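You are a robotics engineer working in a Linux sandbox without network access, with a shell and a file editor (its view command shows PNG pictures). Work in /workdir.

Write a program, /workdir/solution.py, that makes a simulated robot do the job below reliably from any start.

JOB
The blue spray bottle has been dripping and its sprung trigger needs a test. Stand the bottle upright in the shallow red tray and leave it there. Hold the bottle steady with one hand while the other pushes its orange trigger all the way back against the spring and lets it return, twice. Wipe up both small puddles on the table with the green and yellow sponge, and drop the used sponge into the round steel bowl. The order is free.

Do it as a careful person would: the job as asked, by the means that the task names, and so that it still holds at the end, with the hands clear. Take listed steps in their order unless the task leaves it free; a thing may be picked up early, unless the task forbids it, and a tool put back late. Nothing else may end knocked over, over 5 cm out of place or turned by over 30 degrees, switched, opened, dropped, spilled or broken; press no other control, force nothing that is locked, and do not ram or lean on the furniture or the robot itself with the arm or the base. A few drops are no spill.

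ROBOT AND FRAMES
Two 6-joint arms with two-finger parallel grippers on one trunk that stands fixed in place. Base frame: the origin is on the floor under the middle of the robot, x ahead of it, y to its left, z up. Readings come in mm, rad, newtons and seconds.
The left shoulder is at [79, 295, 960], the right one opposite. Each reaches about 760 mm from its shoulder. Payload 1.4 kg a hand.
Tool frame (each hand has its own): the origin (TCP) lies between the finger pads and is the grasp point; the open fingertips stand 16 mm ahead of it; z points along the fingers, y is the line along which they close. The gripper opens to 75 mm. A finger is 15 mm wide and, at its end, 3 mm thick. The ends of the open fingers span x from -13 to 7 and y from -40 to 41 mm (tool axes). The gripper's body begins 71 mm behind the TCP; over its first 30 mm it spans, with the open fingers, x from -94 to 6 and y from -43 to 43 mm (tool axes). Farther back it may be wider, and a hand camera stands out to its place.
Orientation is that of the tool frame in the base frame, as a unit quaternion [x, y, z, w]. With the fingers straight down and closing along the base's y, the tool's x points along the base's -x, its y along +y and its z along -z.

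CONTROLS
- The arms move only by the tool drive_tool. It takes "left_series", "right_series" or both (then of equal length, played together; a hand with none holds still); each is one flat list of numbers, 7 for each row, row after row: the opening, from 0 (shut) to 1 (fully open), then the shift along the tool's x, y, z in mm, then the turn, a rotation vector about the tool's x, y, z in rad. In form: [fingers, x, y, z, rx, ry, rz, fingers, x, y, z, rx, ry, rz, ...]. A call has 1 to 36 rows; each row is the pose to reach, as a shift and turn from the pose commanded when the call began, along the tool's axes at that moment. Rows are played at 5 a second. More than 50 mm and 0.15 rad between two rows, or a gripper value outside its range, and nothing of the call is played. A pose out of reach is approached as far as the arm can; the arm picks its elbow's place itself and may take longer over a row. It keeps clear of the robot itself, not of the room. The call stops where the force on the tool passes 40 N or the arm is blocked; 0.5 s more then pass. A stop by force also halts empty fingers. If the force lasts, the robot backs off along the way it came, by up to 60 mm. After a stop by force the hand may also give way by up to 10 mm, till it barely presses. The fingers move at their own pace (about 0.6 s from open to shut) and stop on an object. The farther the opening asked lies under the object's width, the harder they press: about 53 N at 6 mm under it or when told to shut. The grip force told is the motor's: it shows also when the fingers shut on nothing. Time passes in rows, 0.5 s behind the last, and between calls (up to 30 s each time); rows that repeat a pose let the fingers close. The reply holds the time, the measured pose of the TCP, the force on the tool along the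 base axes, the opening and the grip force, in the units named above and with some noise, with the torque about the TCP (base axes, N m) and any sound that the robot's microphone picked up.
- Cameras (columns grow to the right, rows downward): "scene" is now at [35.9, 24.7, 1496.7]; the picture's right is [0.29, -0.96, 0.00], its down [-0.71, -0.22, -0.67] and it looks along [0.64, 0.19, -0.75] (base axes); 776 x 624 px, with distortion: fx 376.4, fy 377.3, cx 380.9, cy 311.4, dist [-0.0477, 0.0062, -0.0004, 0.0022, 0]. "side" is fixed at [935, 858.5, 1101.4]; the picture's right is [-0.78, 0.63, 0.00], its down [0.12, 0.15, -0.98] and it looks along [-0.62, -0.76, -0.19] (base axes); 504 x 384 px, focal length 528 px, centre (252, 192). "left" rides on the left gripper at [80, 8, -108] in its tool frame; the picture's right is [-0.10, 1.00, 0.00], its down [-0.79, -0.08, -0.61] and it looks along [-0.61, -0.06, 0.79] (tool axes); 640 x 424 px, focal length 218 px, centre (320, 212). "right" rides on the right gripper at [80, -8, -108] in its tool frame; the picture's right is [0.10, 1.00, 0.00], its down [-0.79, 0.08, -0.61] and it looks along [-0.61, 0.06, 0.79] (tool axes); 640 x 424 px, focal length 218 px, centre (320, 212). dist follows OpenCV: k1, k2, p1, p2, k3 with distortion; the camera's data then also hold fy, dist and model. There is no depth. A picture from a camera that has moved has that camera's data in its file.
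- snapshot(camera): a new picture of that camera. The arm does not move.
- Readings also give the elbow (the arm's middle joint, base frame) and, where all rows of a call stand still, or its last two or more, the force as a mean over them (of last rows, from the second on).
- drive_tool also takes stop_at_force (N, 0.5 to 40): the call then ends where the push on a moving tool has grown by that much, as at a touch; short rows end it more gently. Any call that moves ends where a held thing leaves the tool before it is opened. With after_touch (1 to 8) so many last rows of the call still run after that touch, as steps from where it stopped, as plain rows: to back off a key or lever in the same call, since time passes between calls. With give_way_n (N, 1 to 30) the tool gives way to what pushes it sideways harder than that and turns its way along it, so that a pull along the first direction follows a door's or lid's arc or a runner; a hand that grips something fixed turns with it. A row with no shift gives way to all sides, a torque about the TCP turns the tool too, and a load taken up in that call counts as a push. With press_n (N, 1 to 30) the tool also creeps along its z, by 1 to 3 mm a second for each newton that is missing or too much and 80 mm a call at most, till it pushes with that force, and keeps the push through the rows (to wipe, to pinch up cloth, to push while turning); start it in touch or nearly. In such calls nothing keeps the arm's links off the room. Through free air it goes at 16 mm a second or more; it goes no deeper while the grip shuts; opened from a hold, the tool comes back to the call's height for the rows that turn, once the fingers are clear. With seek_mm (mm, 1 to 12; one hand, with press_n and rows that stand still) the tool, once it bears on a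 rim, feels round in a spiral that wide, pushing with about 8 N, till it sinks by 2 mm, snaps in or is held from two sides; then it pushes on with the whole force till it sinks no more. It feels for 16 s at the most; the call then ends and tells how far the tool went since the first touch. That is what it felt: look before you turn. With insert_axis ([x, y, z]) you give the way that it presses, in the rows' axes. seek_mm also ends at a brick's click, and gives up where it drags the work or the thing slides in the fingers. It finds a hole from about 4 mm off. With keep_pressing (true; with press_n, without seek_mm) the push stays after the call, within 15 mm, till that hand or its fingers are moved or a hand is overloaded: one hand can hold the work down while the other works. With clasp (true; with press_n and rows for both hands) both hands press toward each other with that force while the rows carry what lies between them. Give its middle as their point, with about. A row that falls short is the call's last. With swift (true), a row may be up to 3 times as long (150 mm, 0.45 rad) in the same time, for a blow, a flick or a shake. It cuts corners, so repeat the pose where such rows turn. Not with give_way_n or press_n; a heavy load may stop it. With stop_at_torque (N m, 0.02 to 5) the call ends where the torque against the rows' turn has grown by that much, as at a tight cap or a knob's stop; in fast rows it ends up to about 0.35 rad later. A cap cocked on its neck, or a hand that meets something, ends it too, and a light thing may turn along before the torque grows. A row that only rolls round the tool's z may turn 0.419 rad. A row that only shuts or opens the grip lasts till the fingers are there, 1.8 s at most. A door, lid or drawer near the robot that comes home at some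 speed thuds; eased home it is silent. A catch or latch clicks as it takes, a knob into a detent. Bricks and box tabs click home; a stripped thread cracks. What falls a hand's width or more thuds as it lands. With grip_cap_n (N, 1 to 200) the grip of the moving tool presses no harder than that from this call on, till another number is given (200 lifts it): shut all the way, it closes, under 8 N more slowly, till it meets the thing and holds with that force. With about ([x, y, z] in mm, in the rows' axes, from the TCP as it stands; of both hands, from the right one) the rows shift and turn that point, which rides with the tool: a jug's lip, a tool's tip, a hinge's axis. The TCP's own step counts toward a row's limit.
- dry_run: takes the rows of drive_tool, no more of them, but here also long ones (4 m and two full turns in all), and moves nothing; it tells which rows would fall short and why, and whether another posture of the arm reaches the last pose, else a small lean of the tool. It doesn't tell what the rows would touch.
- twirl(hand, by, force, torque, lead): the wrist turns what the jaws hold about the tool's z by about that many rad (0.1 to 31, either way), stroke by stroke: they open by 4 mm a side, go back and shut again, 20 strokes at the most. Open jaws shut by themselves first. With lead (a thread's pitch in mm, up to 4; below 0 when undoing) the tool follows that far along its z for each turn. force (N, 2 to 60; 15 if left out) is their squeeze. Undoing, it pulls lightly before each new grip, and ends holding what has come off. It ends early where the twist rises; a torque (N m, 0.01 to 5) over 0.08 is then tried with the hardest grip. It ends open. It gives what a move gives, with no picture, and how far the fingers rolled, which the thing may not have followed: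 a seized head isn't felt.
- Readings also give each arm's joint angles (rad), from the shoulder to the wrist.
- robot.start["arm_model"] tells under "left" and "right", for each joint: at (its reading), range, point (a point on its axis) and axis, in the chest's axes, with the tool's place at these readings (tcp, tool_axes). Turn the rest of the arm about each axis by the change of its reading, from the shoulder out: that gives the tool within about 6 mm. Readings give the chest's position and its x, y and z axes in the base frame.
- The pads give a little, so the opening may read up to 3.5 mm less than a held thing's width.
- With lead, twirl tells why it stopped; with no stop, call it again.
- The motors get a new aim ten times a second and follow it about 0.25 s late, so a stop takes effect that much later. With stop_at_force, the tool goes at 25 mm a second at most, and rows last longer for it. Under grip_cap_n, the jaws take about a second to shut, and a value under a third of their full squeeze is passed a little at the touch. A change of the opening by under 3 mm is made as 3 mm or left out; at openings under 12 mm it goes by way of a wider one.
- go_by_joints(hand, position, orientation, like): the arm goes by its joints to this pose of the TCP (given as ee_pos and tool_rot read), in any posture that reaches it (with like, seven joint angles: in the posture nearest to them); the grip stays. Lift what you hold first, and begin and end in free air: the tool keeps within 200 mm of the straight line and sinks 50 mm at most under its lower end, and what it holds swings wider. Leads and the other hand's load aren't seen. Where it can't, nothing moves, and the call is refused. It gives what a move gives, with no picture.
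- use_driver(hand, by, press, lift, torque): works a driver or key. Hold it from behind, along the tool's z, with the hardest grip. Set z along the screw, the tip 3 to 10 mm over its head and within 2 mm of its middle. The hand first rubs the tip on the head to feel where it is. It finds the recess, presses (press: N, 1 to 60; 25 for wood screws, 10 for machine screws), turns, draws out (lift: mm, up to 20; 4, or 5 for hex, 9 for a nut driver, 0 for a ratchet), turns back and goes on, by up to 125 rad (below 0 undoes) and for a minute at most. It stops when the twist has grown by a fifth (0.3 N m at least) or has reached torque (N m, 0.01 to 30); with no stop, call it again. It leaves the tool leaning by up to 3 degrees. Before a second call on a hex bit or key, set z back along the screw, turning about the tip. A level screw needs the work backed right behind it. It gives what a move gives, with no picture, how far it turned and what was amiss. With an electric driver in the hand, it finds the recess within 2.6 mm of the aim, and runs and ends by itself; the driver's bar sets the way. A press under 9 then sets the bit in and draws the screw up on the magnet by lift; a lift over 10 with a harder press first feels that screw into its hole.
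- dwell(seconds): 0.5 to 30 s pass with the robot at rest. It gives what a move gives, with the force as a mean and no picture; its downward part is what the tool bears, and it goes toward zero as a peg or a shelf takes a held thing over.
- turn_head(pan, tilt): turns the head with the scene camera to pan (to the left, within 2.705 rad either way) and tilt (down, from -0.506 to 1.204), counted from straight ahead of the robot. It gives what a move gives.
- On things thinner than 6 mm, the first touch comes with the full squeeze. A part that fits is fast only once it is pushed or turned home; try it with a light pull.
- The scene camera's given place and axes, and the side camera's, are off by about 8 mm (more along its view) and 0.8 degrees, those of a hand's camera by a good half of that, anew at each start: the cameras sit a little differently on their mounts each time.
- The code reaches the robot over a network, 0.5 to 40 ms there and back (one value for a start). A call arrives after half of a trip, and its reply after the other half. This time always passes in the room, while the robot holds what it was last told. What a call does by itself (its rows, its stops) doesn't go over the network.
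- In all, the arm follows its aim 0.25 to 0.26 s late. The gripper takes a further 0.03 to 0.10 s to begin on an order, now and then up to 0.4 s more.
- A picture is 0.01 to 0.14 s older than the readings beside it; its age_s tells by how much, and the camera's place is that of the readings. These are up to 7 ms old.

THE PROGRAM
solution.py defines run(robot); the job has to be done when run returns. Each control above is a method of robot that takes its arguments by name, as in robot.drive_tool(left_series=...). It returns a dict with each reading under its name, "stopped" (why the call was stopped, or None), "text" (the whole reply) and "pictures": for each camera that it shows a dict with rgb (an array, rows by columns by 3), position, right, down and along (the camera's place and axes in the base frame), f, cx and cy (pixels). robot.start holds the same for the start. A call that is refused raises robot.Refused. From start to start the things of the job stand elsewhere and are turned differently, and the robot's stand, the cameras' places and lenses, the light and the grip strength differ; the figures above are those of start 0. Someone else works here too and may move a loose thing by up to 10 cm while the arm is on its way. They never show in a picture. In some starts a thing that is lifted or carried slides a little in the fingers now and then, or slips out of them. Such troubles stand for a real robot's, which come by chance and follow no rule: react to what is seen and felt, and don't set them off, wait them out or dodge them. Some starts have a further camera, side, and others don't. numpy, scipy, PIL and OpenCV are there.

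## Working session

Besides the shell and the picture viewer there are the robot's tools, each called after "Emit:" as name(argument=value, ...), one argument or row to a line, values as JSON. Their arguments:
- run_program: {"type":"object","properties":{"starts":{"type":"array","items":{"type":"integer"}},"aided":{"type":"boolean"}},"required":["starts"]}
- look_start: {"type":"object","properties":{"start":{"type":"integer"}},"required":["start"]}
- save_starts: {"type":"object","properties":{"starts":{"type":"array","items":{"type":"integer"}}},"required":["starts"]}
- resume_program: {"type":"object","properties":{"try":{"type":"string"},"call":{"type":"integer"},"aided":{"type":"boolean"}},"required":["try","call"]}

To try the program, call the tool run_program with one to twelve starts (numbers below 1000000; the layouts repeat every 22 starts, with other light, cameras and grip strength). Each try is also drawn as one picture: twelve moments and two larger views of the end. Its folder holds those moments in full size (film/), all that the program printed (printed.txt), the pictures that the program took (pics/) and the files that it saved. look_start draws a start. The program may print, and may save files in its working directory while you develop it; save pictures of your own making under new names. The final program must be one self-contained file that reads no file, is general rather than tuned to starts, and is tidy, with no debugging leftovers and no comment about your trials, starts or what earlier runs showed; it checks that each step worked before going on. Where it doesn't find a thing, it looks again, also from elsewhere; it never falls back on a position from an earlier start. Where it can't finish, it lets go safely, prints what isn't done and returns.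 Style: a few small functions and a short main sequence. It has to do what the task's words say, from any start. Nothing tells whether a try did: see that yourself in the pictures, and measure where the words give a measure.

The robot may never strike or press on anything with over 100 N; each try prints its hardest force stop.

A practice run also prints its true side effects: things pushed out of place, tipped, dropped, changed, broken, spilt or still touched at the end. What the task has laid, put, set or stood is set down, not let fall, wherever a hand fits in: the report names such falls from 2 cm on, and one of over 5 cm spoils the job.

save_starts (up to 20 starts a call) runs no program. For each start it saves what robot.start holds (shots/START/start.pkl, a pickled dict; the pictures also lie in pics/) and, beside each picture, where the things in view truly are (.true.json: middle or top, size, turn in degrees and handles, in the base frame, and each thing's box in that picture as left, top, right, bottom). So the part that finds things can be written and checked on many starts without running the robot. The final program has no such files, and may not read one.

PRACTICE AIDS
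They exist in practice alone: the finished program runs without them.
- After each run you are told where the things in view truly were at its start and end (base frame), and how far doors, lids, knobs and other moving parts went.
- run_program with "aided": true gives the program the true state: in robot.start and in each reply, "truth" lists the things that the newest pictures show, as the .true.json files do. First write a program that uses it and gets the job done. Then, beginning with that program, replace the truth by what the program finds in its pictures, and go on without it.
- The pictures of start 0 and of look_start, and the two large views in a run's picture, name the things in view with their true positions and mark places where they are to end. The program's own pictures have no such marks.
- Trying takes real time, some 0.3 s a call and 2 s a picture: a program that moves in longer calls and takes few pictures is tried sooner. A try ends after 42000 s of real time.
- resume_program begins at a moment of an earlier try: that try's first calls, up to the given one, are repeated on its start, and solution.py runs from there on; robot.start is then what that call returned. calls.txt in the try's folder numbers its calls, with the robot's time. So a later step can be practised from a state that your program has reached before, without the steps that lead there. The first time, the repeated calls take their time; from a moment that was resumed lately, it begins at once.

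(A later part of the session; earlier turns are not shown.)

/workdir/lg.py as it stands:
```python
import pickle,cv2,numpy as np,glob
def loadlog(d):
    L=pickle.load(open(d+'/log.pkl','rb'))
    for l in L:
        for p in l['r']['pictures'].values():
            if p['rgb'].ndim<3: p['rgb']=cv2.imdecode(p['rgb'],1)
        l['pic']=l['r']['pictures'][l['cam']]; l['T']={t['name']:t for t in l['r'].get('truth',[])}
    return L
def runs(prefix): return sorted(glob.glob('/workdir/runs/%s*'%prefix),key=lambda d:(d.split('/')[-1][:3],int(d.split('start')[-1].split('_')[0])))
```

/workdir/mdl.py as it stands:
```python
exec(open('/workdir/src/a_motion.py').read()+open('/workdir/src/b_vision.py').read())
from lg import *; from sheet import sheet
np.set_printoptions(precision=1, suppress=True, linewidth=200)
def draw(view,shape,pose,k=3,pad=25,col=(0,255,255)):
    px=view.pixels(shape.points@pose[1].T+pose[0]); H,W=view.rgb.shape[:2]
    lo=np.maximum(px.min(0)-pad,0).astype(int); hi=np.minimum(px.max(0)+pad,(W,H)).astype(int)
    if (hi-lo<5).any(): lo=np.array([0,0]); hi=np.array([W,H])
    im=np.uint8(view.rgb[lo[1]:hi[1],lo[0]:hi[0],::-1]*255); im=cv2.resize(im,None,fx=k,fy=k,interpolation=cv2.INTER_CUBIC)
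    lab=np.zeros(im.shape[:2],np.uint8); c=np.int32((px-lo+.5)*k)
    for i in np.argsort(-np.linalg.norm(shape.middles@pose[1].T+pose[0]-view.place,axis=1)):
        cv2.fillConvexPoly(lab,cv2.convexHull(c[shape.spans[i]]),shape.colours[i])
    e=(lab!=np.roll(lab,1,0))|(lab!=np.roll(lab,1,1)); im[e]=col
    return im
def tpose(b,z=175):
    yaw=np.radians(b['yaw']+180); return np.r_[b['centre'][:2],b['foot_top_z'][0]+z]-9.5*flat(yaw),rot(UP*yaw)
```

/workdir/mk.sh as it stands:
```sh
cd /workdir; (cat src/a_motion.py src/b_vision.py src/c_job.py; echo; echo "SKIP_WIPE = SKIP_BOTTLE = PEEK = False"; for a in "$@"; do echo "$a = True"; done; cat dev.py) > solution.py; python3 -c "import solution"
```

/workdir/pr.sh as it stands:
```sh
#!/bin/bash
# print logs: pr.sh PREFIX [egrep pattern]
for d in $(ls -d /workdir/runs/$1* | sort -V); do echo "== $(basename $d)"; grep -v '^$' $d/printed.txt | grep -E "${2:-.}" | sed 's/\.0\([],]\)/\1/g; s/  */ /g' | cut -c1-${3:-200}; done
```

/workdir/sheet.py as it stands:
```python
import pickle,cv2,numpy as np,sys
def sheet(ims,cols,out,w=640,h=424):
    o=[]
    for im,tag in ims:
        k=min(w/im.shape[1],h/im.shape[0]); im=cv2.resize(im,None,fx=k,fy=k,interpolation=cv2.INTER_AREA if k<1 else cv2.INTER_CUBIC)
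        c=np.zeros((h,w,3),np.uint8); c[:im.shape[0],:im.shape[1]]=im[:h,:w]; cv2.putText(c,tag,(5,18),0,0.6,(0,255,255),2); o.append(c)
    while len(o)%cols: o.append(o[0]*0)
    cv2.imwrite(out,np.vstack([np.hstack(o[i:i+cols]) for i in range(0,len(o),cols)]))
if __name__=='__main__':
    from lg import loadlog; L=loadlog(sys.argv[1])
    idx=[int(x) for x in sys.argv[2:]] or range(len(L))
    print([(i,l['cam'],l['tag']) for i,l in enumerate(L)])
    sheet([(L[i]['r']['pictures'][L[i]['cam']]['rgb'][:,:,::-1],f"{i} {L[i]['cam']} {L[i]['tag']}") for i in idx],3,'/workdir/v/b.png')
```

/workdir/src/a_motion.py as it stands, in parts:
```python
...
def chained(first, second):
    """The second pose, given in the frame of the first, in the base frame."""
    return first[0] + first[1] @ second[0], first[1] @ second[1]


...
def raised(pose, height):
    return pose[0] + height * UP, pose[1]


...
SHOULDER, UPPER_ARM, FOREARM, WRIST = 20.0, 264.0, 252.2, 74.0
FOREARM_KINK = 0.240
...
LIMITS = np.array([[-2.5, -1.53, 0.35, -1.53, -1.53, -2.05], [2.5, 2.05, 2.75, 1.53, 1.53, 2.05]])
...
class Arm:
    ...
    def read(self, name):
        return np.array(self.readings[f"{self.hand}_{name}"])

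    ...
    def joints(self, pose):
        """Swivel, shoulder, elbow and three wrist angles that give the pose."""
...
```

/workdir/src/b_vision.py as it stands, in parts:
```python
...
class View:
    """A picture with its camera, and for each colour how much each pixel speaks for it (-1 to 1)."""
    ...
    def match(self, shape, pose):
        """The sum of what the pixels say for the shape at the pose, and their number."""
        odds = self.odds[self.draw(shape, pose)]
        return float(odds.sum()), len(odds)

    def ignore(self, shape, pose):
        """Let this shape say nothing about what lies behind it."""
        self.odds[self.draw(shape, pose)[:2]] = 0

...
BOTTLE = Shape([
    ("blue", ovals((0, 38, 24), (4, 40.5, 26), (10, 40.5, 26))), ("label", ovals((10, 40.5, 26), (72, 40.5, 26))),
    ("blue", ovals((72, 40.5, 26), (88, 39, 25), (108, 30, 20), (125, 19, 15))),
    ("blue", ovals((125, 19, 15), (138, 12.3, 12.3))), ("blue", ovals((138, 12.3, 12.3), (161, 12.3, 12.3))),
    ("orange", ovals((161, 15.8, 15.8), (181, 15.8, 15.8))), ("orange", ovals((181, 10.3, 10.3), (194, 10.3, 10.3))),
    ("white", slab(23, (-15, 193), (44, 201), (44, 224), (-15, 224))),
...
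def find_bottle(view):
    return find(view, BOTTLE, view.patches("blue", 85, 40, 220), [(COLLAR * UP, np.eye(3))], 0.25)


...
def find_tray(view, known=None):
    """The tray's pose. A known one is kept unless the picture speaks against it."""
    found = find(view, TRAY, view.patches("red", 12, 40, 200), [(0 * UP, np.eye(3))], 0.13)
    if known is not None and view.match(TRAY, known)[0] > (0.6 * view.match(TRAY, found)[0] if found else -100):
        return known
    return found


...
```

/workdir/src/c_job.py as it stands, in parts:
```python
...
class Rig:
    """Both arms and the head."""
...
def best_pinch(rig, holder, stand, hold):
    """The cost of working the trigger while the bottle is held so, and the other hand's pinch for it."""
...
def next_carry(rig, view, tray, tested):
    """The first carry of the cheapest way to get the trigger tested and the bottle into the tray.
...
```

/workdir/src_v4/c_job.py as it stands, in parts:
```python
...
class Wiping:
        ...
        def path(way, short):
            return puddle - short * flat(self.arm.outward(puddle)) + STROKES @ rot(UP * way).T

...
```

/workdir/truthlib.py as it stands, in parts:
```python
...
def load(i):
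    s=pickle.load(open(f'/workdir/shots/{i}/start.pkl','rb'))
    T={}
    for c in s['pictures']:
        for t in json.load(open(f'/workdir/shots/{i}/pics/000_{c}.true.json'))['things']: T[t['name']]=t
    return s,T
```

Emit:
run_program(
  starts=[3014,3015,3016,3017,3018,3019,3020,3021,3022,3023,3024],
)

```text
start 3014: the program ran to its end; ended at 164 s after 139 calls; force stops 0; side effects: none; picture: runs/035_start3014/film.png
truly, at the start (base frame, mm): spray bottle middle [420.0, -103.0, 872.0], turned -177.0 degrees; red scrap tray middle [555.0, -55.0, 771.0], turned -110.0 degrees; glass cleaner bottle trigger middle [451.0, -101.0, 940.0], turned to -0.0 degrees (shut 0.0, open 20.0); sponge middle [469.0, 268.0, 776.0]; rinse bowl middle [536.0, 453.0, 791.0], turned 124.0 degrees; steel dish middle [500.0, -500.0, 771.0], turned -90.0 degrees; pierced flasher leaf middle [501.0, -500.0, 765.0], turned -88.0 degrees; spoilt leaf middle [539.0, -49.0, 765.0], turned -102.0 degrees
truly, at the end (base frame, mm): spray bottle middle [563.0, -44.0, 877.0], turned -112.0 degrees; red scrap tray middle [555.0, -55.0, 771.0], turned -110.0 degrees; glass cleaner bottle trigger middle [574.0, -16.0, 945.0], turned to -0.0 degrees (shut 0.0, open 20.0); sponge middle [532.0, 461.0, 781.0]; rinse bowl middle [536.0, 453.0, 791.0], turned 124.0 degrees; steel dish middle [500.0, -500.0, 771.0], turned -90.0 degrees; pierced flasher leaf middle [501.0, -500.0, 765.0], turned -88.0 degrees
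truly, parts that move: glass cleaner bottle trigger turns from 0 (shut) to 20 (open) degrees: -0 at the start, -0 to 20 on the way, -0 at the end; left tackle box latch turns from 0 (shut) to 80 (open) degrees: -0 at the start, -0 to -0 on the way, -0 at the end

start 3015: the program ran to its end; ended at 170 s after 141 calls; force stops 0; side effects: none; picture: runs/035_start3015/film.png
truly, at the start (base frame, mm): spray bottle middle [453.0, -205.0, 872.0], turned -164.0 degrees; red scrap tray middle [473.0, -83.0, 771.0], turned 156.0 degrees; glass cleaner bottle trigger middle [483.0, -196.0, 940.0], turned to -0.0 degrees (shut 0.0, open 20.0); sponge middle [405.0, 180.0, 776.0]; rinse bowl middle [435.0, 344.0, 791.0], turned 175.0 degrees; steel dish middle [450.0, -550.0, 771.0], turned -90.0 degrees; pierced flasher leaf middle [451.0, -550.0, 765.0], turned -88.0 degrees; spoilt leaf middle [480.0, -67.0, 765.0], turned 164.0 degrees; spoilt leaf middle [466.0, -100.0, 765.0], turned -11.0 degrees
truly, at the end (base frame, mm): spray bottle middle [484.0, -89.0, 877.0], turned 156.0 degrees; red scrap tray middle [473.0, -83.0, 771.0], turned 156.0 degrees; glass cleaner bottle trigger middle [512.0, -101.0, 945.0], turned to -0.0 degrees (shut 0.0, open 20.0); sponge middle [436.0, 342.0, 780.0]; rinse bowl middle [435.0, 344.0, 791.0], turned 175.0 degrees; steel dish middle [450.0, -550.0, 771.0], turned -90.0 degrees; pierced flasher leaf middle [451.0, -550.0, 765.0], turned -88.0 degrees
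truly, parts that move: glass cleaner bottle trigger turns from 0 (shut) to 20 (open) degrees: -0 at the start, -0 to 20 on the way, -0 at the end

start 3016: the program ran to its end; ended at 157 s after 132 calls; force stops 0; side effects: none; picture: runs/035_start3016/film.png
truly, at the start (base frame, mm): spray bottle middle [516.0, -228.0, 872.0], turned 164.0 degrees; red scrap tray middle [507.0, -100.0, 771.0], turned -159.0 degrees; glass cleaner bottle trigger middle [546.0, -236.0, 940.0], turned to -0.0 degrees (shut 0.0, open 20.0); sponge middle [356.0, 116.0, 776.0]; rinse bowl middle [442.0, 424.0, 791.0], turned -62.0 degrees; steel dish middle [450.0, -550.0, 771.0], turned -90.0 degrees; pierced flasher leaf middle [451.0, -550.0, 765.0], turned -88.0 degrees; spoilt leaf middle [501.0, -84.0, 765.0], turned -151.0 degrees; spoilt leaf middle [514.0, -117.0, 765.0], turned 34.0 degrees
truly, at the end (base frame, mm): spray bottle middle [527.0, -92.0, 877.0], turned -158.0 degrees; red scrap tray middle [508.0, -99.0, 771.0], turned -159.0 degrees; glass cleaner bottle trigger middle [556.0, -80.0, 945.0], turned to -0.0 degrees (shut 0.0, open 20.0); sponge middle [454.0, 424.0, 783.0]; rinse bowl middle [442.0, 424.0, 791.0], turned -62.0 degrees; steel dish middle [450.0, -550.0, 771.0], turned -90.0 degrees; pierced flasher leaf middle [451.0, -550.0, 765.0], turned -88.0 degrees
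truly, parts that move: glass cleaner bottle trigger turns from 0 (shut) to 20 (open) degrees: -0 at the start, -0 to 20 on the way, -0 at the end; left tackle box latch turns from 0 (shut) to 80 (open) degrees: -0 at the start, -0 to -0 on the way, -0 at the end

start 3017: the program ran to its end; ended at 179 s after 149 calls; force stops 0; side effects: none; picture: runs/035_start3017/film.png
truly, at the start (base frame, mm): spray bottle middle [443.0, -241.0, 872.0], turned -76.0 degrees; red scrap tray middle [445.0, -55.0, 771.0], turned -23.0 degrees; glass cleaner bottle trigger middle [436.0, -211.0, 940.0], turned to -0.0 degrees (shut 0.0, open 20.0); sponge middle [358.0, 232.0, 776.0]; rinse bowl middle [446.0, 446.0, 791.0], turned -47.0 degrees; steel dish middle [450.0, -500.0, 771.0], turned -90.0 degrees; pierced flasher leaf middle [451.0, -500.0, 765.0], turned -88.0 degrees; spoilt leaf middle [452.0, -38.0, 765.0], turned 171.0 degrees; spoilt leaf middle [438.0, -71.0, 765.0], turned -14.0 degrees; iron stand middle [645.0, -505.0, 787.0], turned -90.0 degrees
truly, at the end (base frame, mm): spray bottle middle [459.0, -61.0, 877.0], turned 159.0 degrees; red scrap tray middle [445.0, -55.0, 771.0], turned -23.0 degrees; glass cleaner bottle trigger middle [488.0, -73.0, 945.0], turned to -0.0 degrees (shut 0.0, open 20.0); sponge middle [446.0, 449.0, 780.0]; rinse bowl middle [446.0, 446.0, 791.0], turned -47.0 degrees; steel dish middle [450.0, -500.0, 771.0], turned -90.0 degrees; pierced flasher leaf middle [451.0, -500.0, 765.0], turned -88.0 degrees
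truly, parts that move: glass cleaner bottle trigger turns from 0 (shut) to 20 (open) degrees: -0 at the start, -0 to 20 on the way, -0 at the end

start 3018: the program ran to its end; ended at 206 s after 176 calls; force stops 0; side effects: none; picture: runs/035_start3018/film.png
truly, at the start (base frame, mm): spray bottle middle [364.0, -263.0, 872.0], turned 76.0 degrees; red scrap tray middle [423.0, -53.0, 771.0], turned 62.0 degrees; glass cleaner bottle trigger middle [357.0, -293.0, 940.0], turned to -0.0 degrees (shut 0.0, open 20.0); sponge middle [400.0, 237.0, 776.0]; rinse bowl middle [438.0, 485.0, 791.0], turned 173.0 degrees; spoilt leaf middle [406.0, -45.0, 765.0], turned -105.0 degrees; spoilt leaf middle [438.0, -61.0, 765.0], turned 70.0 degrees
truly, at the end (base frame, mm): spray bottle middle [423.0, -58.0, 877.0], turned 64.0 degrees; red scrap tray middle [423.0, -53.0, 771.0], turned 62.0 degrees; glass cleaner bottle trigger middle [409.0, -86.0, 945.0], turned to -0.0 degrees (shut 0.0, open 20.0); sponge middle [439.0, 475.0, 782.0]; rinse bowl middle [438.0, 485.0, 791.0], turned 173.0 degrees; steel dish middle [450.0, -500.0, 771.0], turned -90.0 degrees; pierced flasher leaf middle [451.0, -500.0, 765.0], turned -88.0 degrees
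truly, parts that move: glass cleaner bottle trigger turns from 0 (shut) to 20 (open) degrees: -0 at the start, -0 to 20 on the way, -0 at the end

start 3019: the program ran to its end; ended at 238 s after 217 calls; force stops 0; side effects: none; picture: runs/035_start3019/film.png
truly, at the start (base frame, mm): spray bottle middle [444.0, -352.0, 872.0], turned -90.0 degrees; red scrap tray middle [435.0, -86.0, 771.0], turned 141.0 degrees; glass cleaner bottle trigger middle [444.0, -321.0, 940.0], turned to -0.0 degrees (shut 0.0, open 20.0); sponge middle [422.0, 163.0, 776.0]; rinse bowl middle [501.0, 357.0, 791.0], turned 170.0 degrees; spoilt leaf middle [423.0, -101.0, 765.0], turned -26.0 degrees; spoilt leaf middle [446.0, -73.0, 765.0], turned 149.0 degrees; marker cap middle [675.0, -96.0, 780.0], turned -169.0 degrees; marker pen middle [666.0, -44.0, 779.0], turned -169.0 degrees
truly, at the end (base frame, mm): spray bottle middle [434.0, -87.0, 877.0], turned -42.0 degrees; red scrap tray middle [435.0, -86.0, 771.0], turned 141.0 degrees; glass cleaner bottle trigger middle [412.0, -66.0, 945.0], turned to -0.0 degrees (shut 0.0, open 20.0); sponge middle [503.0, 360.0, 780.0]; rinse bowl middle [501.0, 357.0, 791.0], turned 170.0 degrees; steel dish middle [450.0, -550.0, 771.0], turned -90.0 degrees; pierced flasher leaf middle [451.0, -550.0, 765.0], turned -88.0 degrees
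truly, parts that move: glass cleaner bottle trigger turns from 0 (shut) to 20 (open) degrees: -0 at the start, -0 to 20 on the way, -0 at the end
trouble: stopped in row 1 (right hand): the held thing left the tool; the commanded pose is now the measured one

start 3020: the program ran to its end; ended at 176 s after 143 calls; force stops 0; side effects: none; picture: runs/035_start3020/film.png
truly, at the start (base frame, mm): spray bottle middle [368.0, -321.0, 872.0], turned 87.0 degrees; red scrap tray middle [373.0, -153.0, 771.0], turned 162.0 degrees; glass cleaner bottle trigger middle [366.0, -351.0, 940.0], turned to -0.0 degrees (shut 0.0, open 20.0); sponge middle [388.0, 119.0, 776.0]; rinse bowl middle [410.0, 340.0, 791.0], turned 168.0 degrees; spoilt leaf middle [367.0, -171.0, 765.0], turned -5.0 degrees; spoilt leaf middle [378.0, -137.0, 765.0], turned 170.0 degrees; marker pen middle [616.0, -94.0, 779.0], turned -169.0 degrees; marker cap middle [625.0, -146.0, 780.0], turned -169.0 degrees
truly, at the end (base frame, mm): spray bottle middle [375.0, -149.0, 877.0], turned -8.0 degrees; red scrap tray middle [374.0, -152.0, 771.0], turned 161.0 degrees; glass cleaner bottle trigger middle [345.0, -145.0, 945.0], turned to -0.0 degrees (shut 0.0, open 20.0); sponge middle [409.0, 354.0, 782.0]; rinse bowl middle [410.0, 340.0, 791.0], turned 168.0 degrees; steel dish middle [400.0, -600.0, 771.0], turned -90.0 degrees; pierced flasher leaf middle [401.0, -600.0, 765.0], turned -88.0 degrees; spoilt leaf middle [369.0, -169.0, 764.0], turned -5.0 degrees; spoilt leaf middle [379.0, -135.0, 764.0], turned 169.0 degrees
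truly, parts that move: glass cleaner bottle trigger turns from 0 (shut) to 20 (open) degrees: -0 at the start, -0 to 20 on the way, -0 at the end; left tackle box latch turns from 0 (shut) to 80 (open) degrees: -0 at the start, -0 to -0 on the way, -0 at the end

start 3021: the program ran to its end; ended at 368 s after 343 calls; force stops 0; side effects: spoilt leaf tipped; spray tipped; spoilt leaf on the floor; spoilt leaf was pushed out of place; scrap tray was pushed out of place; spoilt leaf was pushed out of place; picture: runs/035_start3021/film.png
truly, at the start (base frame, mm): spray bottle middle [452.0, -404.0, 872.0], turned 90.0 degrees; red scrap tray middle [496.0, -139.0, 771.0], turned 99.0 degrees; glass cleaner bottle trigger middle [452.0, -434.0, 940.0], turned to -0.0 degrees (shut 0.0, open 20.0); sponge middle [455.0, 145.0, 776.0]; rinse bowl middle [479.0, 317.0, 791.0], turned -157.0 degrees; steel dish middle [500.0, -600.0, 771.0], turned -90.0 degrees; pierced flasher leaf middle [501.0, -600.0, 765.0], turned -88.0 degrees; spoilt leaf middle [478.0, -142.0, 765.0], turned -68.0 degrees; spoilt leaf middle [513.0, -136.0, 765.0], turned 107.0 degrees
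truly, at the end (base frame, mm): spray bottle middle [565.0, -131.0, 782.0], turned 174.0 degrees; red scrap tray middle [426.0, -124.0, 771.0], turned 118.0 degrees; glass cleaner bottle trigger middle [589.0, -201.0, 776.0], turned to -0.0 degrees (shut 0.0, open 20.0); sponge middle [477.0, 320.0, 780.0]; rinse bowl middle [479.0, 317.0, 791.0], turned -157.0 degrees; steel dish middle [500.0, -600.0, 771.0], turned -90.0 degrees; pierced flasher leaf middle [501.0, -600.0, 765.0], turned -88.0 degrees; spoilt leaf middle [412.0, -127.0, 765.0], turned 117.0 degrees
truly, parts that move: glass cleaner bottle trigger turns from 0 (shut) to 20 (open) degrees: -0 at the start, -0 to 20 on the way, -0 at the end
trouble: the bottle did not get into the tray
trouble: stopped in row 4 (left hand): the held thing left the tool; the commanded pose is now the measured one
trouble: the bottle's head was missed
trouble: the bottle was not found
trouble: the bottle was not found
trouble: the bottle was not found
trouble: the bottle was not found
trouble: the bottle was not found
trouble: the bottle was not found
trouble: the bottle was not found
trouble: the bottle was not found
trouble: the bottle was not found
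trouble: the bottle was not found
trouble: the bottle was not found
trouble: the bottle was not found
trouble: the bottle was not found
not done: testing the trigger and standing the bottle in the tray

start 3022: the program ran to its end; ended at 165 s after 138 calls; force stops 0; side effects: none; picture: runs/035_start3022/film.png
truly, at the start (base frame, mm): spray bottle middle [440.0, -346.0, 872.0], turned 66.0 degrees; red scrap tray middle [410.0, -84.0, 771.0], turned -11.0 degrees; glass cleaner bottle trigger middle [427.0, -374.0, 940.0], turned to -0.0 degrees (shut 0.0, open 20.0); sponge middle [389.0, 169.0, 776.0]; rinse bowl middle [454.0, 399.0, 791.0], turned -176.0 degrees; spoilt leaf middle [407.0, -101.0, 765.0], turned -3.0 degrees; spoilt leaf middle [413.0, -66.0, 765.0], turned -178.0 degrees; marker cap middle [675.0, -96.0, 780.0], turned -169.0 degrees; marker pen middle [666.0, -44.0, 779.0], turned -169.0 degrees
truly, at the end (base frame, mm): spray bottle middle [414.0, -83.0, 877.0], turned -2.0 degrees; red scrap tray middle [411.0, -83.0, 771.0], turned -11.0 degrees; glass cleaner bottle trigger middle [383.0, -82.0, 945.0], turned to -0.0 degrees (shut 0.0, open 20.0); sponge middle [461.0, 406.0, 782.0]; rinse bowl middle [454.0, 399.0, 791.0], turned -176.0 degrees; steel dish middle [450.0, -550.0, 771.0], turned -90.0 degrees; pierced flasher leaf middle [451.0, -550.0, 765.0], turned -88.0 degrees
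truly, parts that move: glass cleaner bottle trigger turns from 0 (shut) to 20 (open) degrees: -0 at the start, -0 to 20 on the way, -0 at the end; left tackle box latch turns from 0 (shut) to 80 (open) degrees: -0 at the start, -0 to -0 on the way, -0 at the end

start 3023: the program ran to its end; ended at 167 s after 141 calls; force stops 0; side effects: none; picture: runs/035_start3023/film.png
truly, at the start (base frame, mm): spray bottle middle [501.0, -222.0, 872.0], turned 71.0 degrees; red scrap tray middle [385.0, -79.0, 771.0], turned 15.0 degrees; glass cleaner bottle trigger middle [492.0, -251.0, 940.0], turned to -0.0 degrees (shut 0.0, open 20.0); sponge middle [393.0, 215.0, 776.0]; rinse bowl middle [446.0, 374.0, 791.0], turned -161.0 degrees; steel dish middle [450.0, -550.0, 771.0], turned -90.0 degrees; pierced flasher leaf middle [451.0, -550.0, 765.0], turned -88.0 degrees; spoilt leaf middle [380.0, -61.0, 765.0], turned -152.0 degrees; spoilt leaf middle [390.0, -96.0, 765.0], turned 23.0 degrees
truly, at the end (base frame, mm): spray bottle middle [391.0, -75.0, 877.0], turned 19.0 degrees; red scrap tray middle [385.0, -79.0, 771.0], turned 15.0 degrees; glass cleaner bottle trigger middle [362.0, -85.0, 945.0], turned to -0.0 degrees (shut 0.0, open 20.0); sponge middle [443.0, 382.0, 781.0]; rinse bowl middle [446.0, 374.0, 791.0], turned -161.0 degrees; steel dish middle [450.0, -550.0, 771.0], turned -90.0 degrees; pierced flasher leaf middle [451.0, -550.0, 765.0], turned -88.0 degrees
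truly, parts that move: glass cleaner bottle trigger turns from 0 (shut) to 20 (open) degrees: -0 at the start, -0 to 20 on the way, -0 at the end

start 3024: the program ran to its end; ended at 182 s after 154 calls; force stops 0; side effects: none; picture: runs/035_start3024/film.png
truly, at the start (base frame, mm): spray bottle middle [461.0, -340.0, 872.0], turned 1.0 degrees; red scrap tray middle [417.0, -115.0, 771.0], turned -149.0 degrees; glass cleaner bottle trigger middle [431.0, -341.0, 940.0], turned to -0.0 degrees (shut 0.0, open 20.0); sponge middle [393.0, 173.0, 776.0]; rinse bowl middle [408.0, 343.0, 791.0], turned 98.0 degrees; steel dish middle [450.0, -550.0, 771.0], turned -90.0 degrees; pierced flasher leaf middle [451.0, -550.0, 765.0], turned -88.0 degrees; spoilt leaf middle [408.0, -100.0, 765.0], turned -141.0 degrees; spoilt leaf middle [427.0, -131.0, 765.0], turned 44.0 degrees
truly, at the end (base frame, mm): spray bottle middle [425.0, -110.0, 877.0], turned 33.0 degrees; red scrap tray middle [417.0, -115.0, 771.0], turned -149.0 degrees; glass cleaner bottle trigger middle [399.0, -127.0, 945.0], turned to -0.0 degrees (shut 0.0, open 20.0); sponge middle [408.0, 329.0, 782.0]; rinse bowl middle [408.0, 343.0, 791.0], turned 98.0 degrees; steel dish middle [450.0, -550.0, 771.0], turned -90.0 degrees; pierced flasher leaf middle [451.0, -550.0, 765.0], turned -88.0 degrees; spoilt leaf middle [427.0, -131.0, 764.0], turned 44.0 degrees; spoilt leaf middle [409.0, -100.0, 764.0], turned -141.0 degrees
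truly, parts that move: glass cleaner bottle trigger turns from 0 (shut) to 20 (open) degrees: -0 at the start, -0 to 20 on the way, -0 at the end
trouble: the thing is no longer where it was seen
```

View /workdir/runs/035_start3021/film.png

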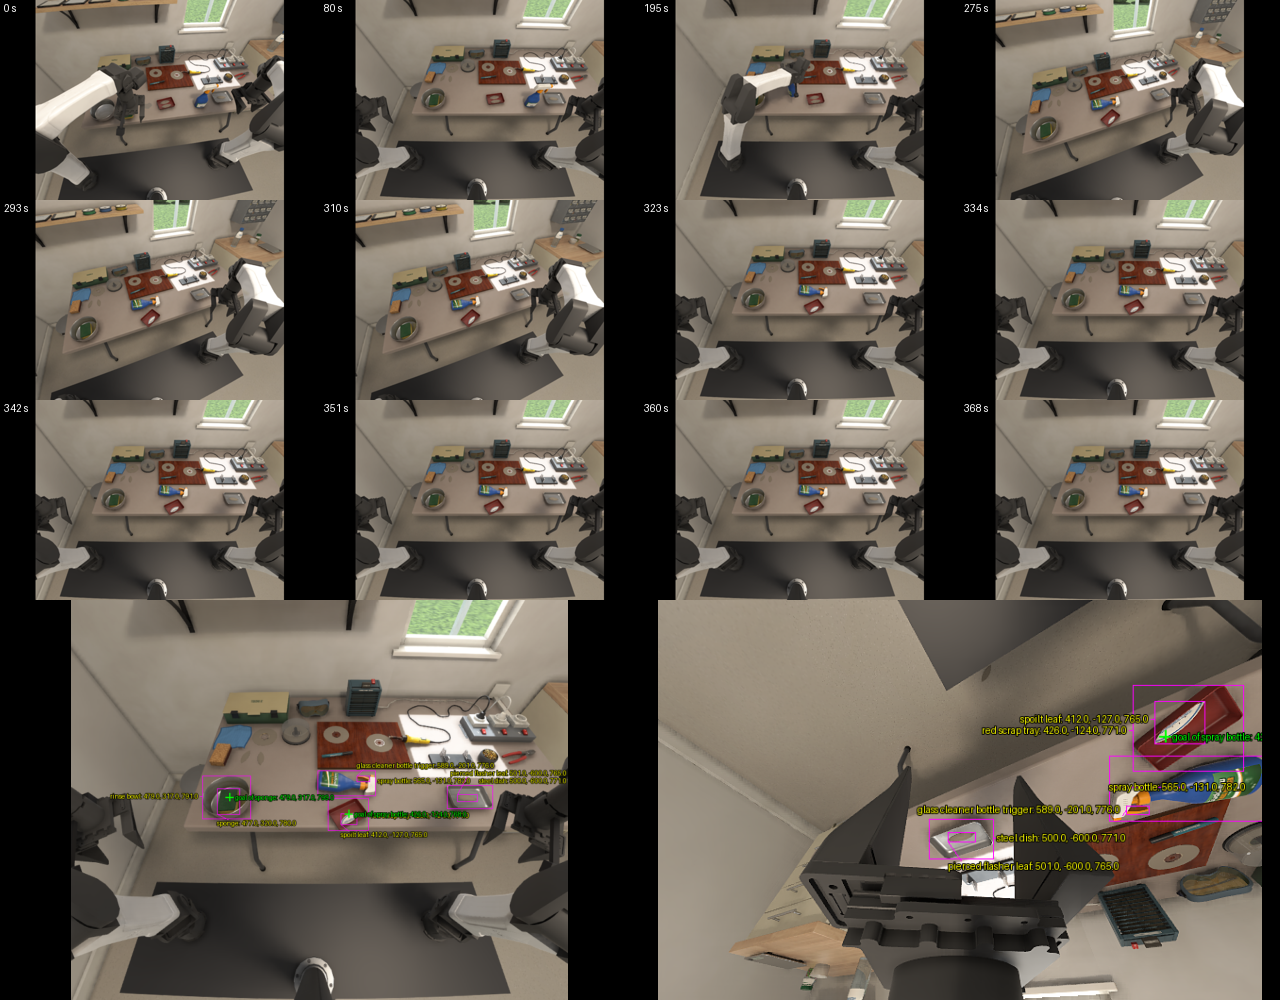

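```bash
cd /workdir && cp solution.py final_v1.py; ls runs/035_start3021/pics | grep png | tr '\n' ' ' | cut -c1-1500; grep -n snapshot runs/035_start3021/calls.txt | cut -d' ' -f1,2 | cut -d: -f2 | head -60 | tr '\n' ';'
```

```text
000_left.png 000_right.png 000_scene.png 000_side.png 002_scene.png 005_left.png 007_right.png 008_scene.png 010_left.png 014_left.png 062_scene.png 066_scene.png 072_scene.png 073_scene.png 075_right.png 081_right.png 090_right.png 097_right.png 098_right.png 101_right.png 103_right.png 105_right.png 107_right.png 110_right.png 112_right.png 114_right.png 116_right.png 119_right.png 129_left.png 133_left.png 139_left.png 150_left.png 154_left.png 158_left.png 173_scene.png 175_left.png 182_left.png 197_left.png 203_left.png 205_left.png 208_left.png 211_left.png 214_left.png 216_left.png 219_left.png 220_scene.png 228_scene.png 230_left.png 236_left.png 256_scene.png 258_scene.png 260_scene.png 262_scene.png 263_left.png 264_right.png 265_scene.png 267_scene.png 269_scene.png 271_scene.png 272_left.png 273_right.png 274_scene.png 276_scene.png 278_scene.png 280_scene.png 281_left.png 282_right.png 283_scene.png 285_scene.png 287_scene.png 289_scene.png 290_left.png 291_right.png 292_scene.png 294_scene.png 296_scene.png 298_scene.png 299_left.png 300_right.png 301_scene.png 303_scene.png 305_scene.png 307_scene.png 308_left.png 309_right.png 310_scene.png 312_scene.png 314_scene.png 316_scene.png 317_left.png 318_right.png 319_scene.png 321_scene.png 323_scene.png 325_scene.png 326_left.png 327_right.png 328_scene.png 330_scene.png 332_scene.png 334_scene.png 335_left.png 336_right.png 337_scene.png 339_scene.png 341_scene.png 343_scene.png 344_left.png 345_right.png 346_sce
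2 1.2;5 6.2;6 6.4;7 6.6;9 10.9;12 13.7;52 70.7;56 73.9;61 80.4;62 81.4;64 86.3;69 90.4;77 97.1;83 101.3;84 101.8;86 103.5;88 105.2;90 107.0;92 108.8;94 110.7;96 112.5;98 114.3;100 116.1;102 117.9;111 127.8;115 131.6;120 135.7;130 146.8;133 149.8;137 153.0;150 174.4;152 180.2;158 185.2;172 196.3;178 200.7;180 202.3;183 204.8;185 206.6;188 209.1;190 210.9;193 213.5;194 214.0;201 226.5;203 231.8;209 236.6;227 255.8;229 257.7;231 260.0;233 262.0;234 262.8;235 263.7;236 264.8;238 266.8;240 269.0;242 271.0;243 271.8;244 272.6;245 273.5;247 275.5;249 277.7;
```

```bash
cd /workdir && cat > pics.py <<'E'
import sys,cv2,numpy as np,glob
from sheet import sheet
r=sys.argv[1]; ims=[]
for n in sys.argv[2:]:
    f=glob.glob('runs/%s/pics/%03d_*.png'%(r,int(n)))[0]; im=cv2.imread(f)
    if 'scene' in f: im=im[170:430,220:612]
    ims.append((np.uint8(255*(im/255.)**0.7),f.split('/')[-1]))
sheet(ims,3,'v/b.png',530,352)
E
python3 pics.py 035_start3021 173 197 211 219 220 228 230 236 256; sed -n 192,202p runs/035_start3021/calls.txt | tr '\n' ';'
```

```text
192 213.5 s drive_tool;193 213.5 s snapshot;194 214.0 s snapshot;195 216.5 s drive_tool;196 217.8 s drive_tool;197 219.2 s drive_tool;198 220.5 s drive_tool;199 222.5 s drive_tool;200 226.4 s drive_tool;201 226.5 s snapshot;202 231.8 s drive_tool;
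```

View /workdir/v/b.png

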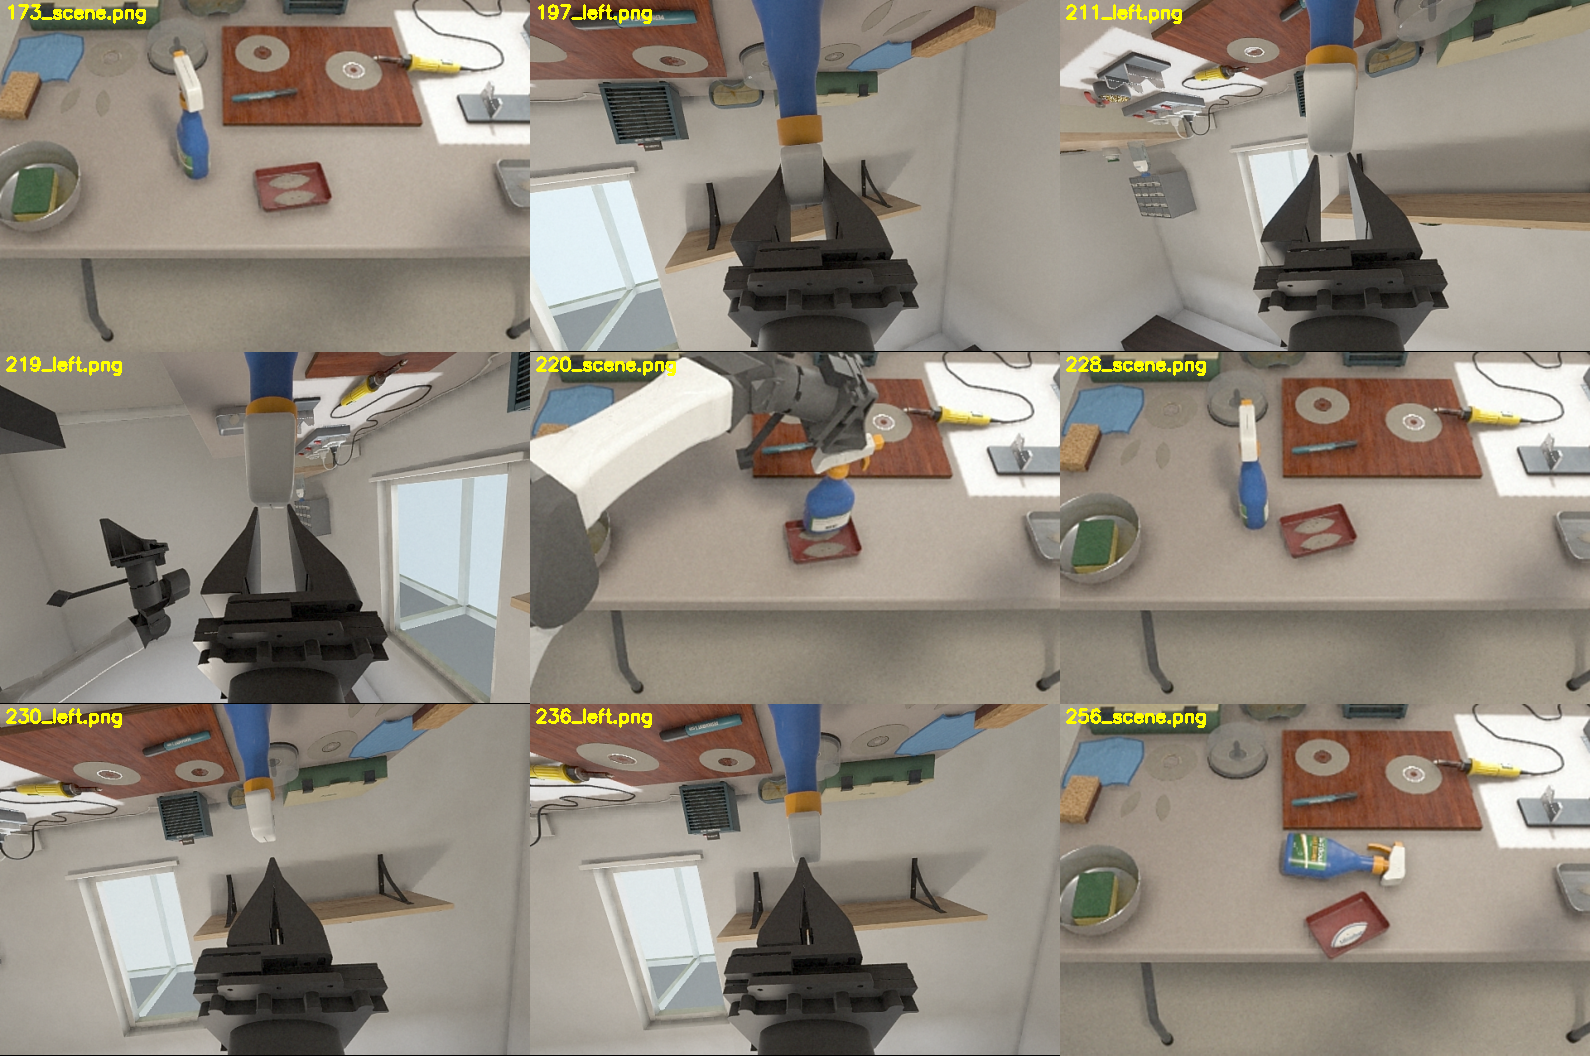

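```bash
cd /workdir && bash mk.sh
```

```text
(no output)
```

Emit:
run_program(
  starts=[3021],
)

```text
start 3021: the program ran to its end; ended at 177 s after 147 calls; force stops 0; side effects: none; picture: runs/036_start3021/film.png
truly, at the start (base frame, mm): spray bottle middle [452.0, -404.0, 872.0], turned 90.0 degrees; red scrap tray middle [496.0, -139.0, 771.0], turned 99.0 degrees; glass cleaner bottle trigger middle [452.0, -434.0, 940.0], turned to -0.0 degrees (shut 0.0, open 20.0); sponge middle [455.0, 145.0, 776.0]; rinse bowl middle [479.0, 317.0, 791.0], turned -157.0 degrees; steel dish middle [500.0, -600.0, 771.0], turned -90.0 degrees; pierced flasher leaf middle [501.0, -600.0, 765.0], turned -88.0 degrees; spoilt leaf middle [478.0, -142.0, 765.0], turned -68.0 degrees; spoilt leaf middle [513.0, -136.0, 765.0], turned 107.0 degrees
truly, at the end (base frame, mm): spray bottle middle [503.0, -115.0, 877.0], turned -93.0 degrees; red scrap tray middle [498.0, -137.0, 771.0], turned 99.0 degrees; glass cleaner bottle trigger middle [505.0, -84.0, 945.0], turned to -0.0 degrees (shut 0.0, open 20.0); sponge middle [478.0, 321.0, 780.0]; rinse bowl middle [479.0, 317.0, 791.0], turned -157.0 degrees; steel dish middle [500.0, -600.0, 771.0], turned -90.0 degrees; pierced flasher leaf middle [501.0, -600.0, 765.0], turned -88.0 degrees
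truly, parts that move: glass cleaner bottle trigger turns from 0 (shut) to 20 (open) degrees: -0 at the start, -0 to 20 on the way, -0 at the end
```

```bash
cd /workdir && ./pr.sh 036 'plan|held|carry|foot|aim|down' | cut -c1-140; echo; ./pr.sh 0{22,25,28,29,31,32,33} 'XXXX' >/dev/null; cat > t53.py <<'E'
import re,sys,numpy as np
from lg import runs
for r in sum([runs(a) for a in sys.argv[1:]],[]):
    L=[l for l in open(r+'/printed.txt').read().splitlines() if re.match(r'c\d+ p\d+ t\d+ (carry|held)|  STOP',l)]
    o=[]
    for l in L:
        if 'STOP' in l: o.append('STOP'); continue
        m=re.search(r't(\d+) (\w+) \[([^\]]*)\] \[([^\]]*)\]',l); d=np.array(m[3].split(),float); a=np.array(m[4].split(),float)
        o.append('|' if m[2]=='held' else '%d'%round(d[2])+('r%d'%round(a[1]) if abs(a[1])>2.5 else ''))
    s=' '.join(o)
    if re.search(r'-[3-9]|-\d\d|STOP|r',s): print(r[-14:],s)
E
python3 t53.py 019 022 025 028 029 031 032 033 036
```

```text
== 036_start3021
c54 p10 t75 plan right hold 3 twist 1 to [ 493.2 -133.1 934. ] 88 tray 0.3 then 1.2 253
c69 p13 t92 held [ 1.1 -0.3 0.1] [ 0.1 -3.8 -0.4]
c74 p14 t95 carry [-0.1 0. 0.6] [-0.1 -1. -0. ] 43
c75 p15 t95 carry [-0.1 -0.1 1.1] [-0.1 -1.5 -0.1] 42
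c77 p16 t97 carry [-0.3 -0.6 0.4] [-0.1 -1.1 -0.1] 42
c79 p17 t99 carry [-0.7 0.1 1.5] [ 0. -1.5 -0.2] 43
c81 p18 t101 carry [-0.1 0.3 1. ] [-0. -1.8 0.5] 40
c83 p19 t102 carry [0.5 0.2 0.4] [ 0.2 -1.6 0.5] 42
c85 p20 t104 carry [1. 0.2 0.4] [ 0.1 -1.7 0.6] 47
c87 p21 t106 carry [-0.5 -0.3 1.7] [-0.2 -1.8 0.2] 47
c89 p22 t108 carry [-1.4 -0.2 2.1] [-0.1 -1.8 0.2] 48
c91 p23 t110 carry [-1.9 -0.3 2.6] [-0.1 -2. -0. ] 48
c94 p25 t111 aim 0.41 [ 506. -122.2 977.4] [0. 0. 0.] [-6. -1.9 89.5]
c94 p25 t111 foot 27.8 [ -9.9 -12.4 -47.4] [ 2.7 5. -1.3]
c97 p26 t115 aim 0.44 [ 492.5 -131.6 971.5] [0. 0. 0.] [-1.2 -0.1 88.7]
c97 p26 t115 foot 1.7 [ 1.1 -1.9 -41.6] [ 0.7 0.8 -0.5]
c104 p26 t121 down [41.6 32.7 21.2 10.2 6.7 6.2 5.8 5.7] [-1.4 1.3 5.7]
c105 p27 t121 aim 0.41 [ 488.6 -132.5 939.4] [0. 0. 0.] [ 0.5 -0.7 87.8]

ns/019_start17 | -34 STOP | 0 0 0 0 1 0
ns/019_start18 | 1 2 2 2 3 3 3 2 2 1 STOP STOP STOP | 1 1 1 2 2 2 | 1 1 1 3 2 | 2 2 0 0 2 STOP STOP STOP STOP STOP
s/019_start201 | 0 1 0 0 -2r3 | 0 0 0 0 0
s/019_start210 | 1 2r-3 2r-4 3r-4 2r-4 2r-4 2r-4 2r-4
s/019_start264 | -19 -16 -14 -11 -10
/022_start1008 | 1 1 2 3 -3r-3 -3r-3 -4r-3 -4r-3 -4r-3 -5r-4 | STOP | 0 1 -2 0r-4 0r-4 0r-5 0r-4
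/022_start1009 | -9 -9 -10 -10 -10 -10
/022_start1018 | -1 -1 0 -1 -2 -3
/028_start1008 | 1 1 0 -1 -2 -10 -9 -8 -8 | -20 -19 -20 -22 -22 -22 -23 -22 -28r3 -28r3 | 0 0 -1 -1 -1 -1 -1
/028_start1012 | 0 0 2 2r-4 3r-3 | 0 1 2 2 3
/028_start1013 | 1 2 1 1 STOP
/028_start1026 | 0 0 2 2 1 | STOP | 0 0 1 0 1 1
s/029_start210 | 0 1 2r-3 2r-4 1r-4 1r-3 2r-4 2r-4
/029_start1032 | 0 1 0 0 0 0 1 | 0 0 0 0 -8 -14
s/031_start210 | 1 1 2r-3 2r-3 2r-3 1r-3 2r-3 2r-3
/031_start1008 | 2 2 3 2 2 -4 -5 -5 | -1 -1 -1 1 2r-3 0
/032_start2002 | 0 0 1 3r-3 4r-4
/032_start2005 | 0 1 -1 -2 -1r-3 -4r-3 -4r-3 -4r-3 -4 -4 | 0 0 0 0 -1 0
/032_start2008 | -1 -1 -1 -3 -4 -5
/032_start2009 | 0 0 0 0r-3 1r-3 1r-3 1r-3 2r-3 2r-3 3r-3
/033_start2015 | STOP | 0 0 0 0 0 0 0 0 | -3 -3 -3 -3 -3
/033_start2020 | -1 -1 0 -1 -1 -2 -2 -1 -2 -2 | 0 0 1 -5 -5 -5 -9r3
```

```bash
cd /workdir && cat > t54.py <<'E'
from mdl import *
exec(open('src/c_job.py').read())
from truthlib import load
import sys,json,os
N=[]
def note(*a): N.append(a)
class Rb: start=load(0)[0]
rig=Rig(Rb)
def margin(arm,pose):
    e=arm.joints(pose)[2]-FOREARM_KINK
    d=lambda b: np.sqrt(UPPER_ARM**2+FOREARM**2+2*UPPER_ARM*FOREARM*(np.cos(b) if b>0 else 1-b))
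    return d(0.11)-d(e)
def other(arm,pose):
    a=arm.joints(pose); s=np.minimum(a-LIMITS[0],LIMITS[1]-a); s[2]=LIMITS[1][2]-a[2]; return s.min()
if os.path.exists('plans.pkl'): S=pickle.load(open('plans.pkl','rb'))
else:
    S=[]
    for r in runs('032')+runs('033')[1:]:
        L=loadlog(r); i=next(i for i,l in enumerate(L) if l['tag'].startswith('plan'))
        v=View(L[i-1]['pic']); b=find_bottle(v); v.ignore(BOTTLE,b); tray=find_tray(v); S.append((r[-4:],L[i-1]['pic'],b,tray))
    pickle.dump(S,open('plans.pkl','wb'))
for name,pic,b,tray in S:
    v=View(pic); rig.bottle=b; tested=False; o=[]
    for k in range(4):
        arm,hold,start,end,to_tray,when=next_carry(rig,v,tray,tested); tested|=when is not None; rig.bottle=end
        P=[chained(s,hold) for s in (start,end)]; t=''
        if when:
            s=start if when=='first' else end; p=chained(s,best_pinch(rig,arm,s,hold)[1]); t=' %s %.0f/%.2f'%(when,margin(rig.other(arm),p),other(rig.other(arm),p))
        o.append('%s%d tw%d ask%.1f '%(arm.hand[0],N[-1][3],N[-1][5],N[-1][10])+' '.join('%.0f/%.2f'%(min(margin(arm,p),margin(arm,raised(p,46))),min(other(arm,p),other(arm,raised(p,46)))) for p in P)+t+' =%.2f'%N[-1][12])
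        if tested and to_tray: break
    print(name,' || '.join(o))
E
python3 t54.py
```

```text
2002 r4 tw0 ask0.0 202/0.53 56/0.77 first 185/0.37 =0.03
2003 r3 tw0 ask0.0 164/0.70 50/0.47 first 117/0.57 =0.24
2004 r2 tw0 ask0.0 48/0.46 17/0.38 then 146/0.49 =0.00
2005 l9 tw0 askinf 11/1.00 154/0.66 =1.18 || l7 tw0 ask0.0 68/0.38 12/0.31 first 113/0.58 =0.18
2006 r7 tw0 askinf 125/0.23 167/0.62 then 132/0.52 =1.06 || r7 tw0 ask0.0 167/0.62 68/0.49 =0.00
2007 r9 tw3 askinf 126/0.51 23/0.73 =1.76 || l8 tw0 ask0.0 122/0.93 59/0.88 first 145/0.48 =0.06
2008 r6 tw0 ask0.3 99/0.06 77/0.23 then 175/0.41 =1.09
2009 r3 tw1 ask0.3 81/0.30 30/0.14 then 114/0.54 =1.22
2010 r7 tw4 ask0.0 86/0.34 72/0.40 first 23/0.76 =1.10
2011 r8 tw0 ask0.0 59/0.41 154/0.75 first 70/0.73 =0.14
2012 r7 tw0 ask0.0 84/0.60 91/0.60 then 225/0.27 =0.47
2013 r8 tw1 ask0.0 177/0.63 106/0.60 first 8/0.65 =0.55
2014 r3 tw3 ask0.0 71/0.33 17/0.34 then 151/0.48 =0.72
2015 r9 tw0 askinf 209/0.49 14/0.70 =1.02 || l9 tw0 ask0.0 200/0.54 11/1.01 first 149/0.47 =0.02
2016 r9 tw0 ask0.3 207/0.51 5/0.50 first 35/0.74 =0.48
2017 r7 tw0 ask0.0 134/0.58 85/0.53 first 127/0.53 =0.00
2018 r7 tw0 ask0.0 65/0.48 44/0.35 then 241/0.24 =0.51
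2019 r7 tw0 ask0.0 34/0.39 63/0.54 then 230/0.26 =0.62
2020 r8 tw3 askinf 98/0.26 15/0.38 =2.33 || l9 tw0 ask0.0 210/0.49 3/0.87 first 211/0.30 =0.39
2021 r8 tw2 ask0.0 61/0.25 79/0.89 then 92/0.66 =0.51
2022 r7 tw0 ask0.0 61/0.55 66/0.56 then 157/0.46 =0.01
2023 r8 tw1 ask0.0 77/0.27 105/0.96 then 171/0.42 =0.51
```

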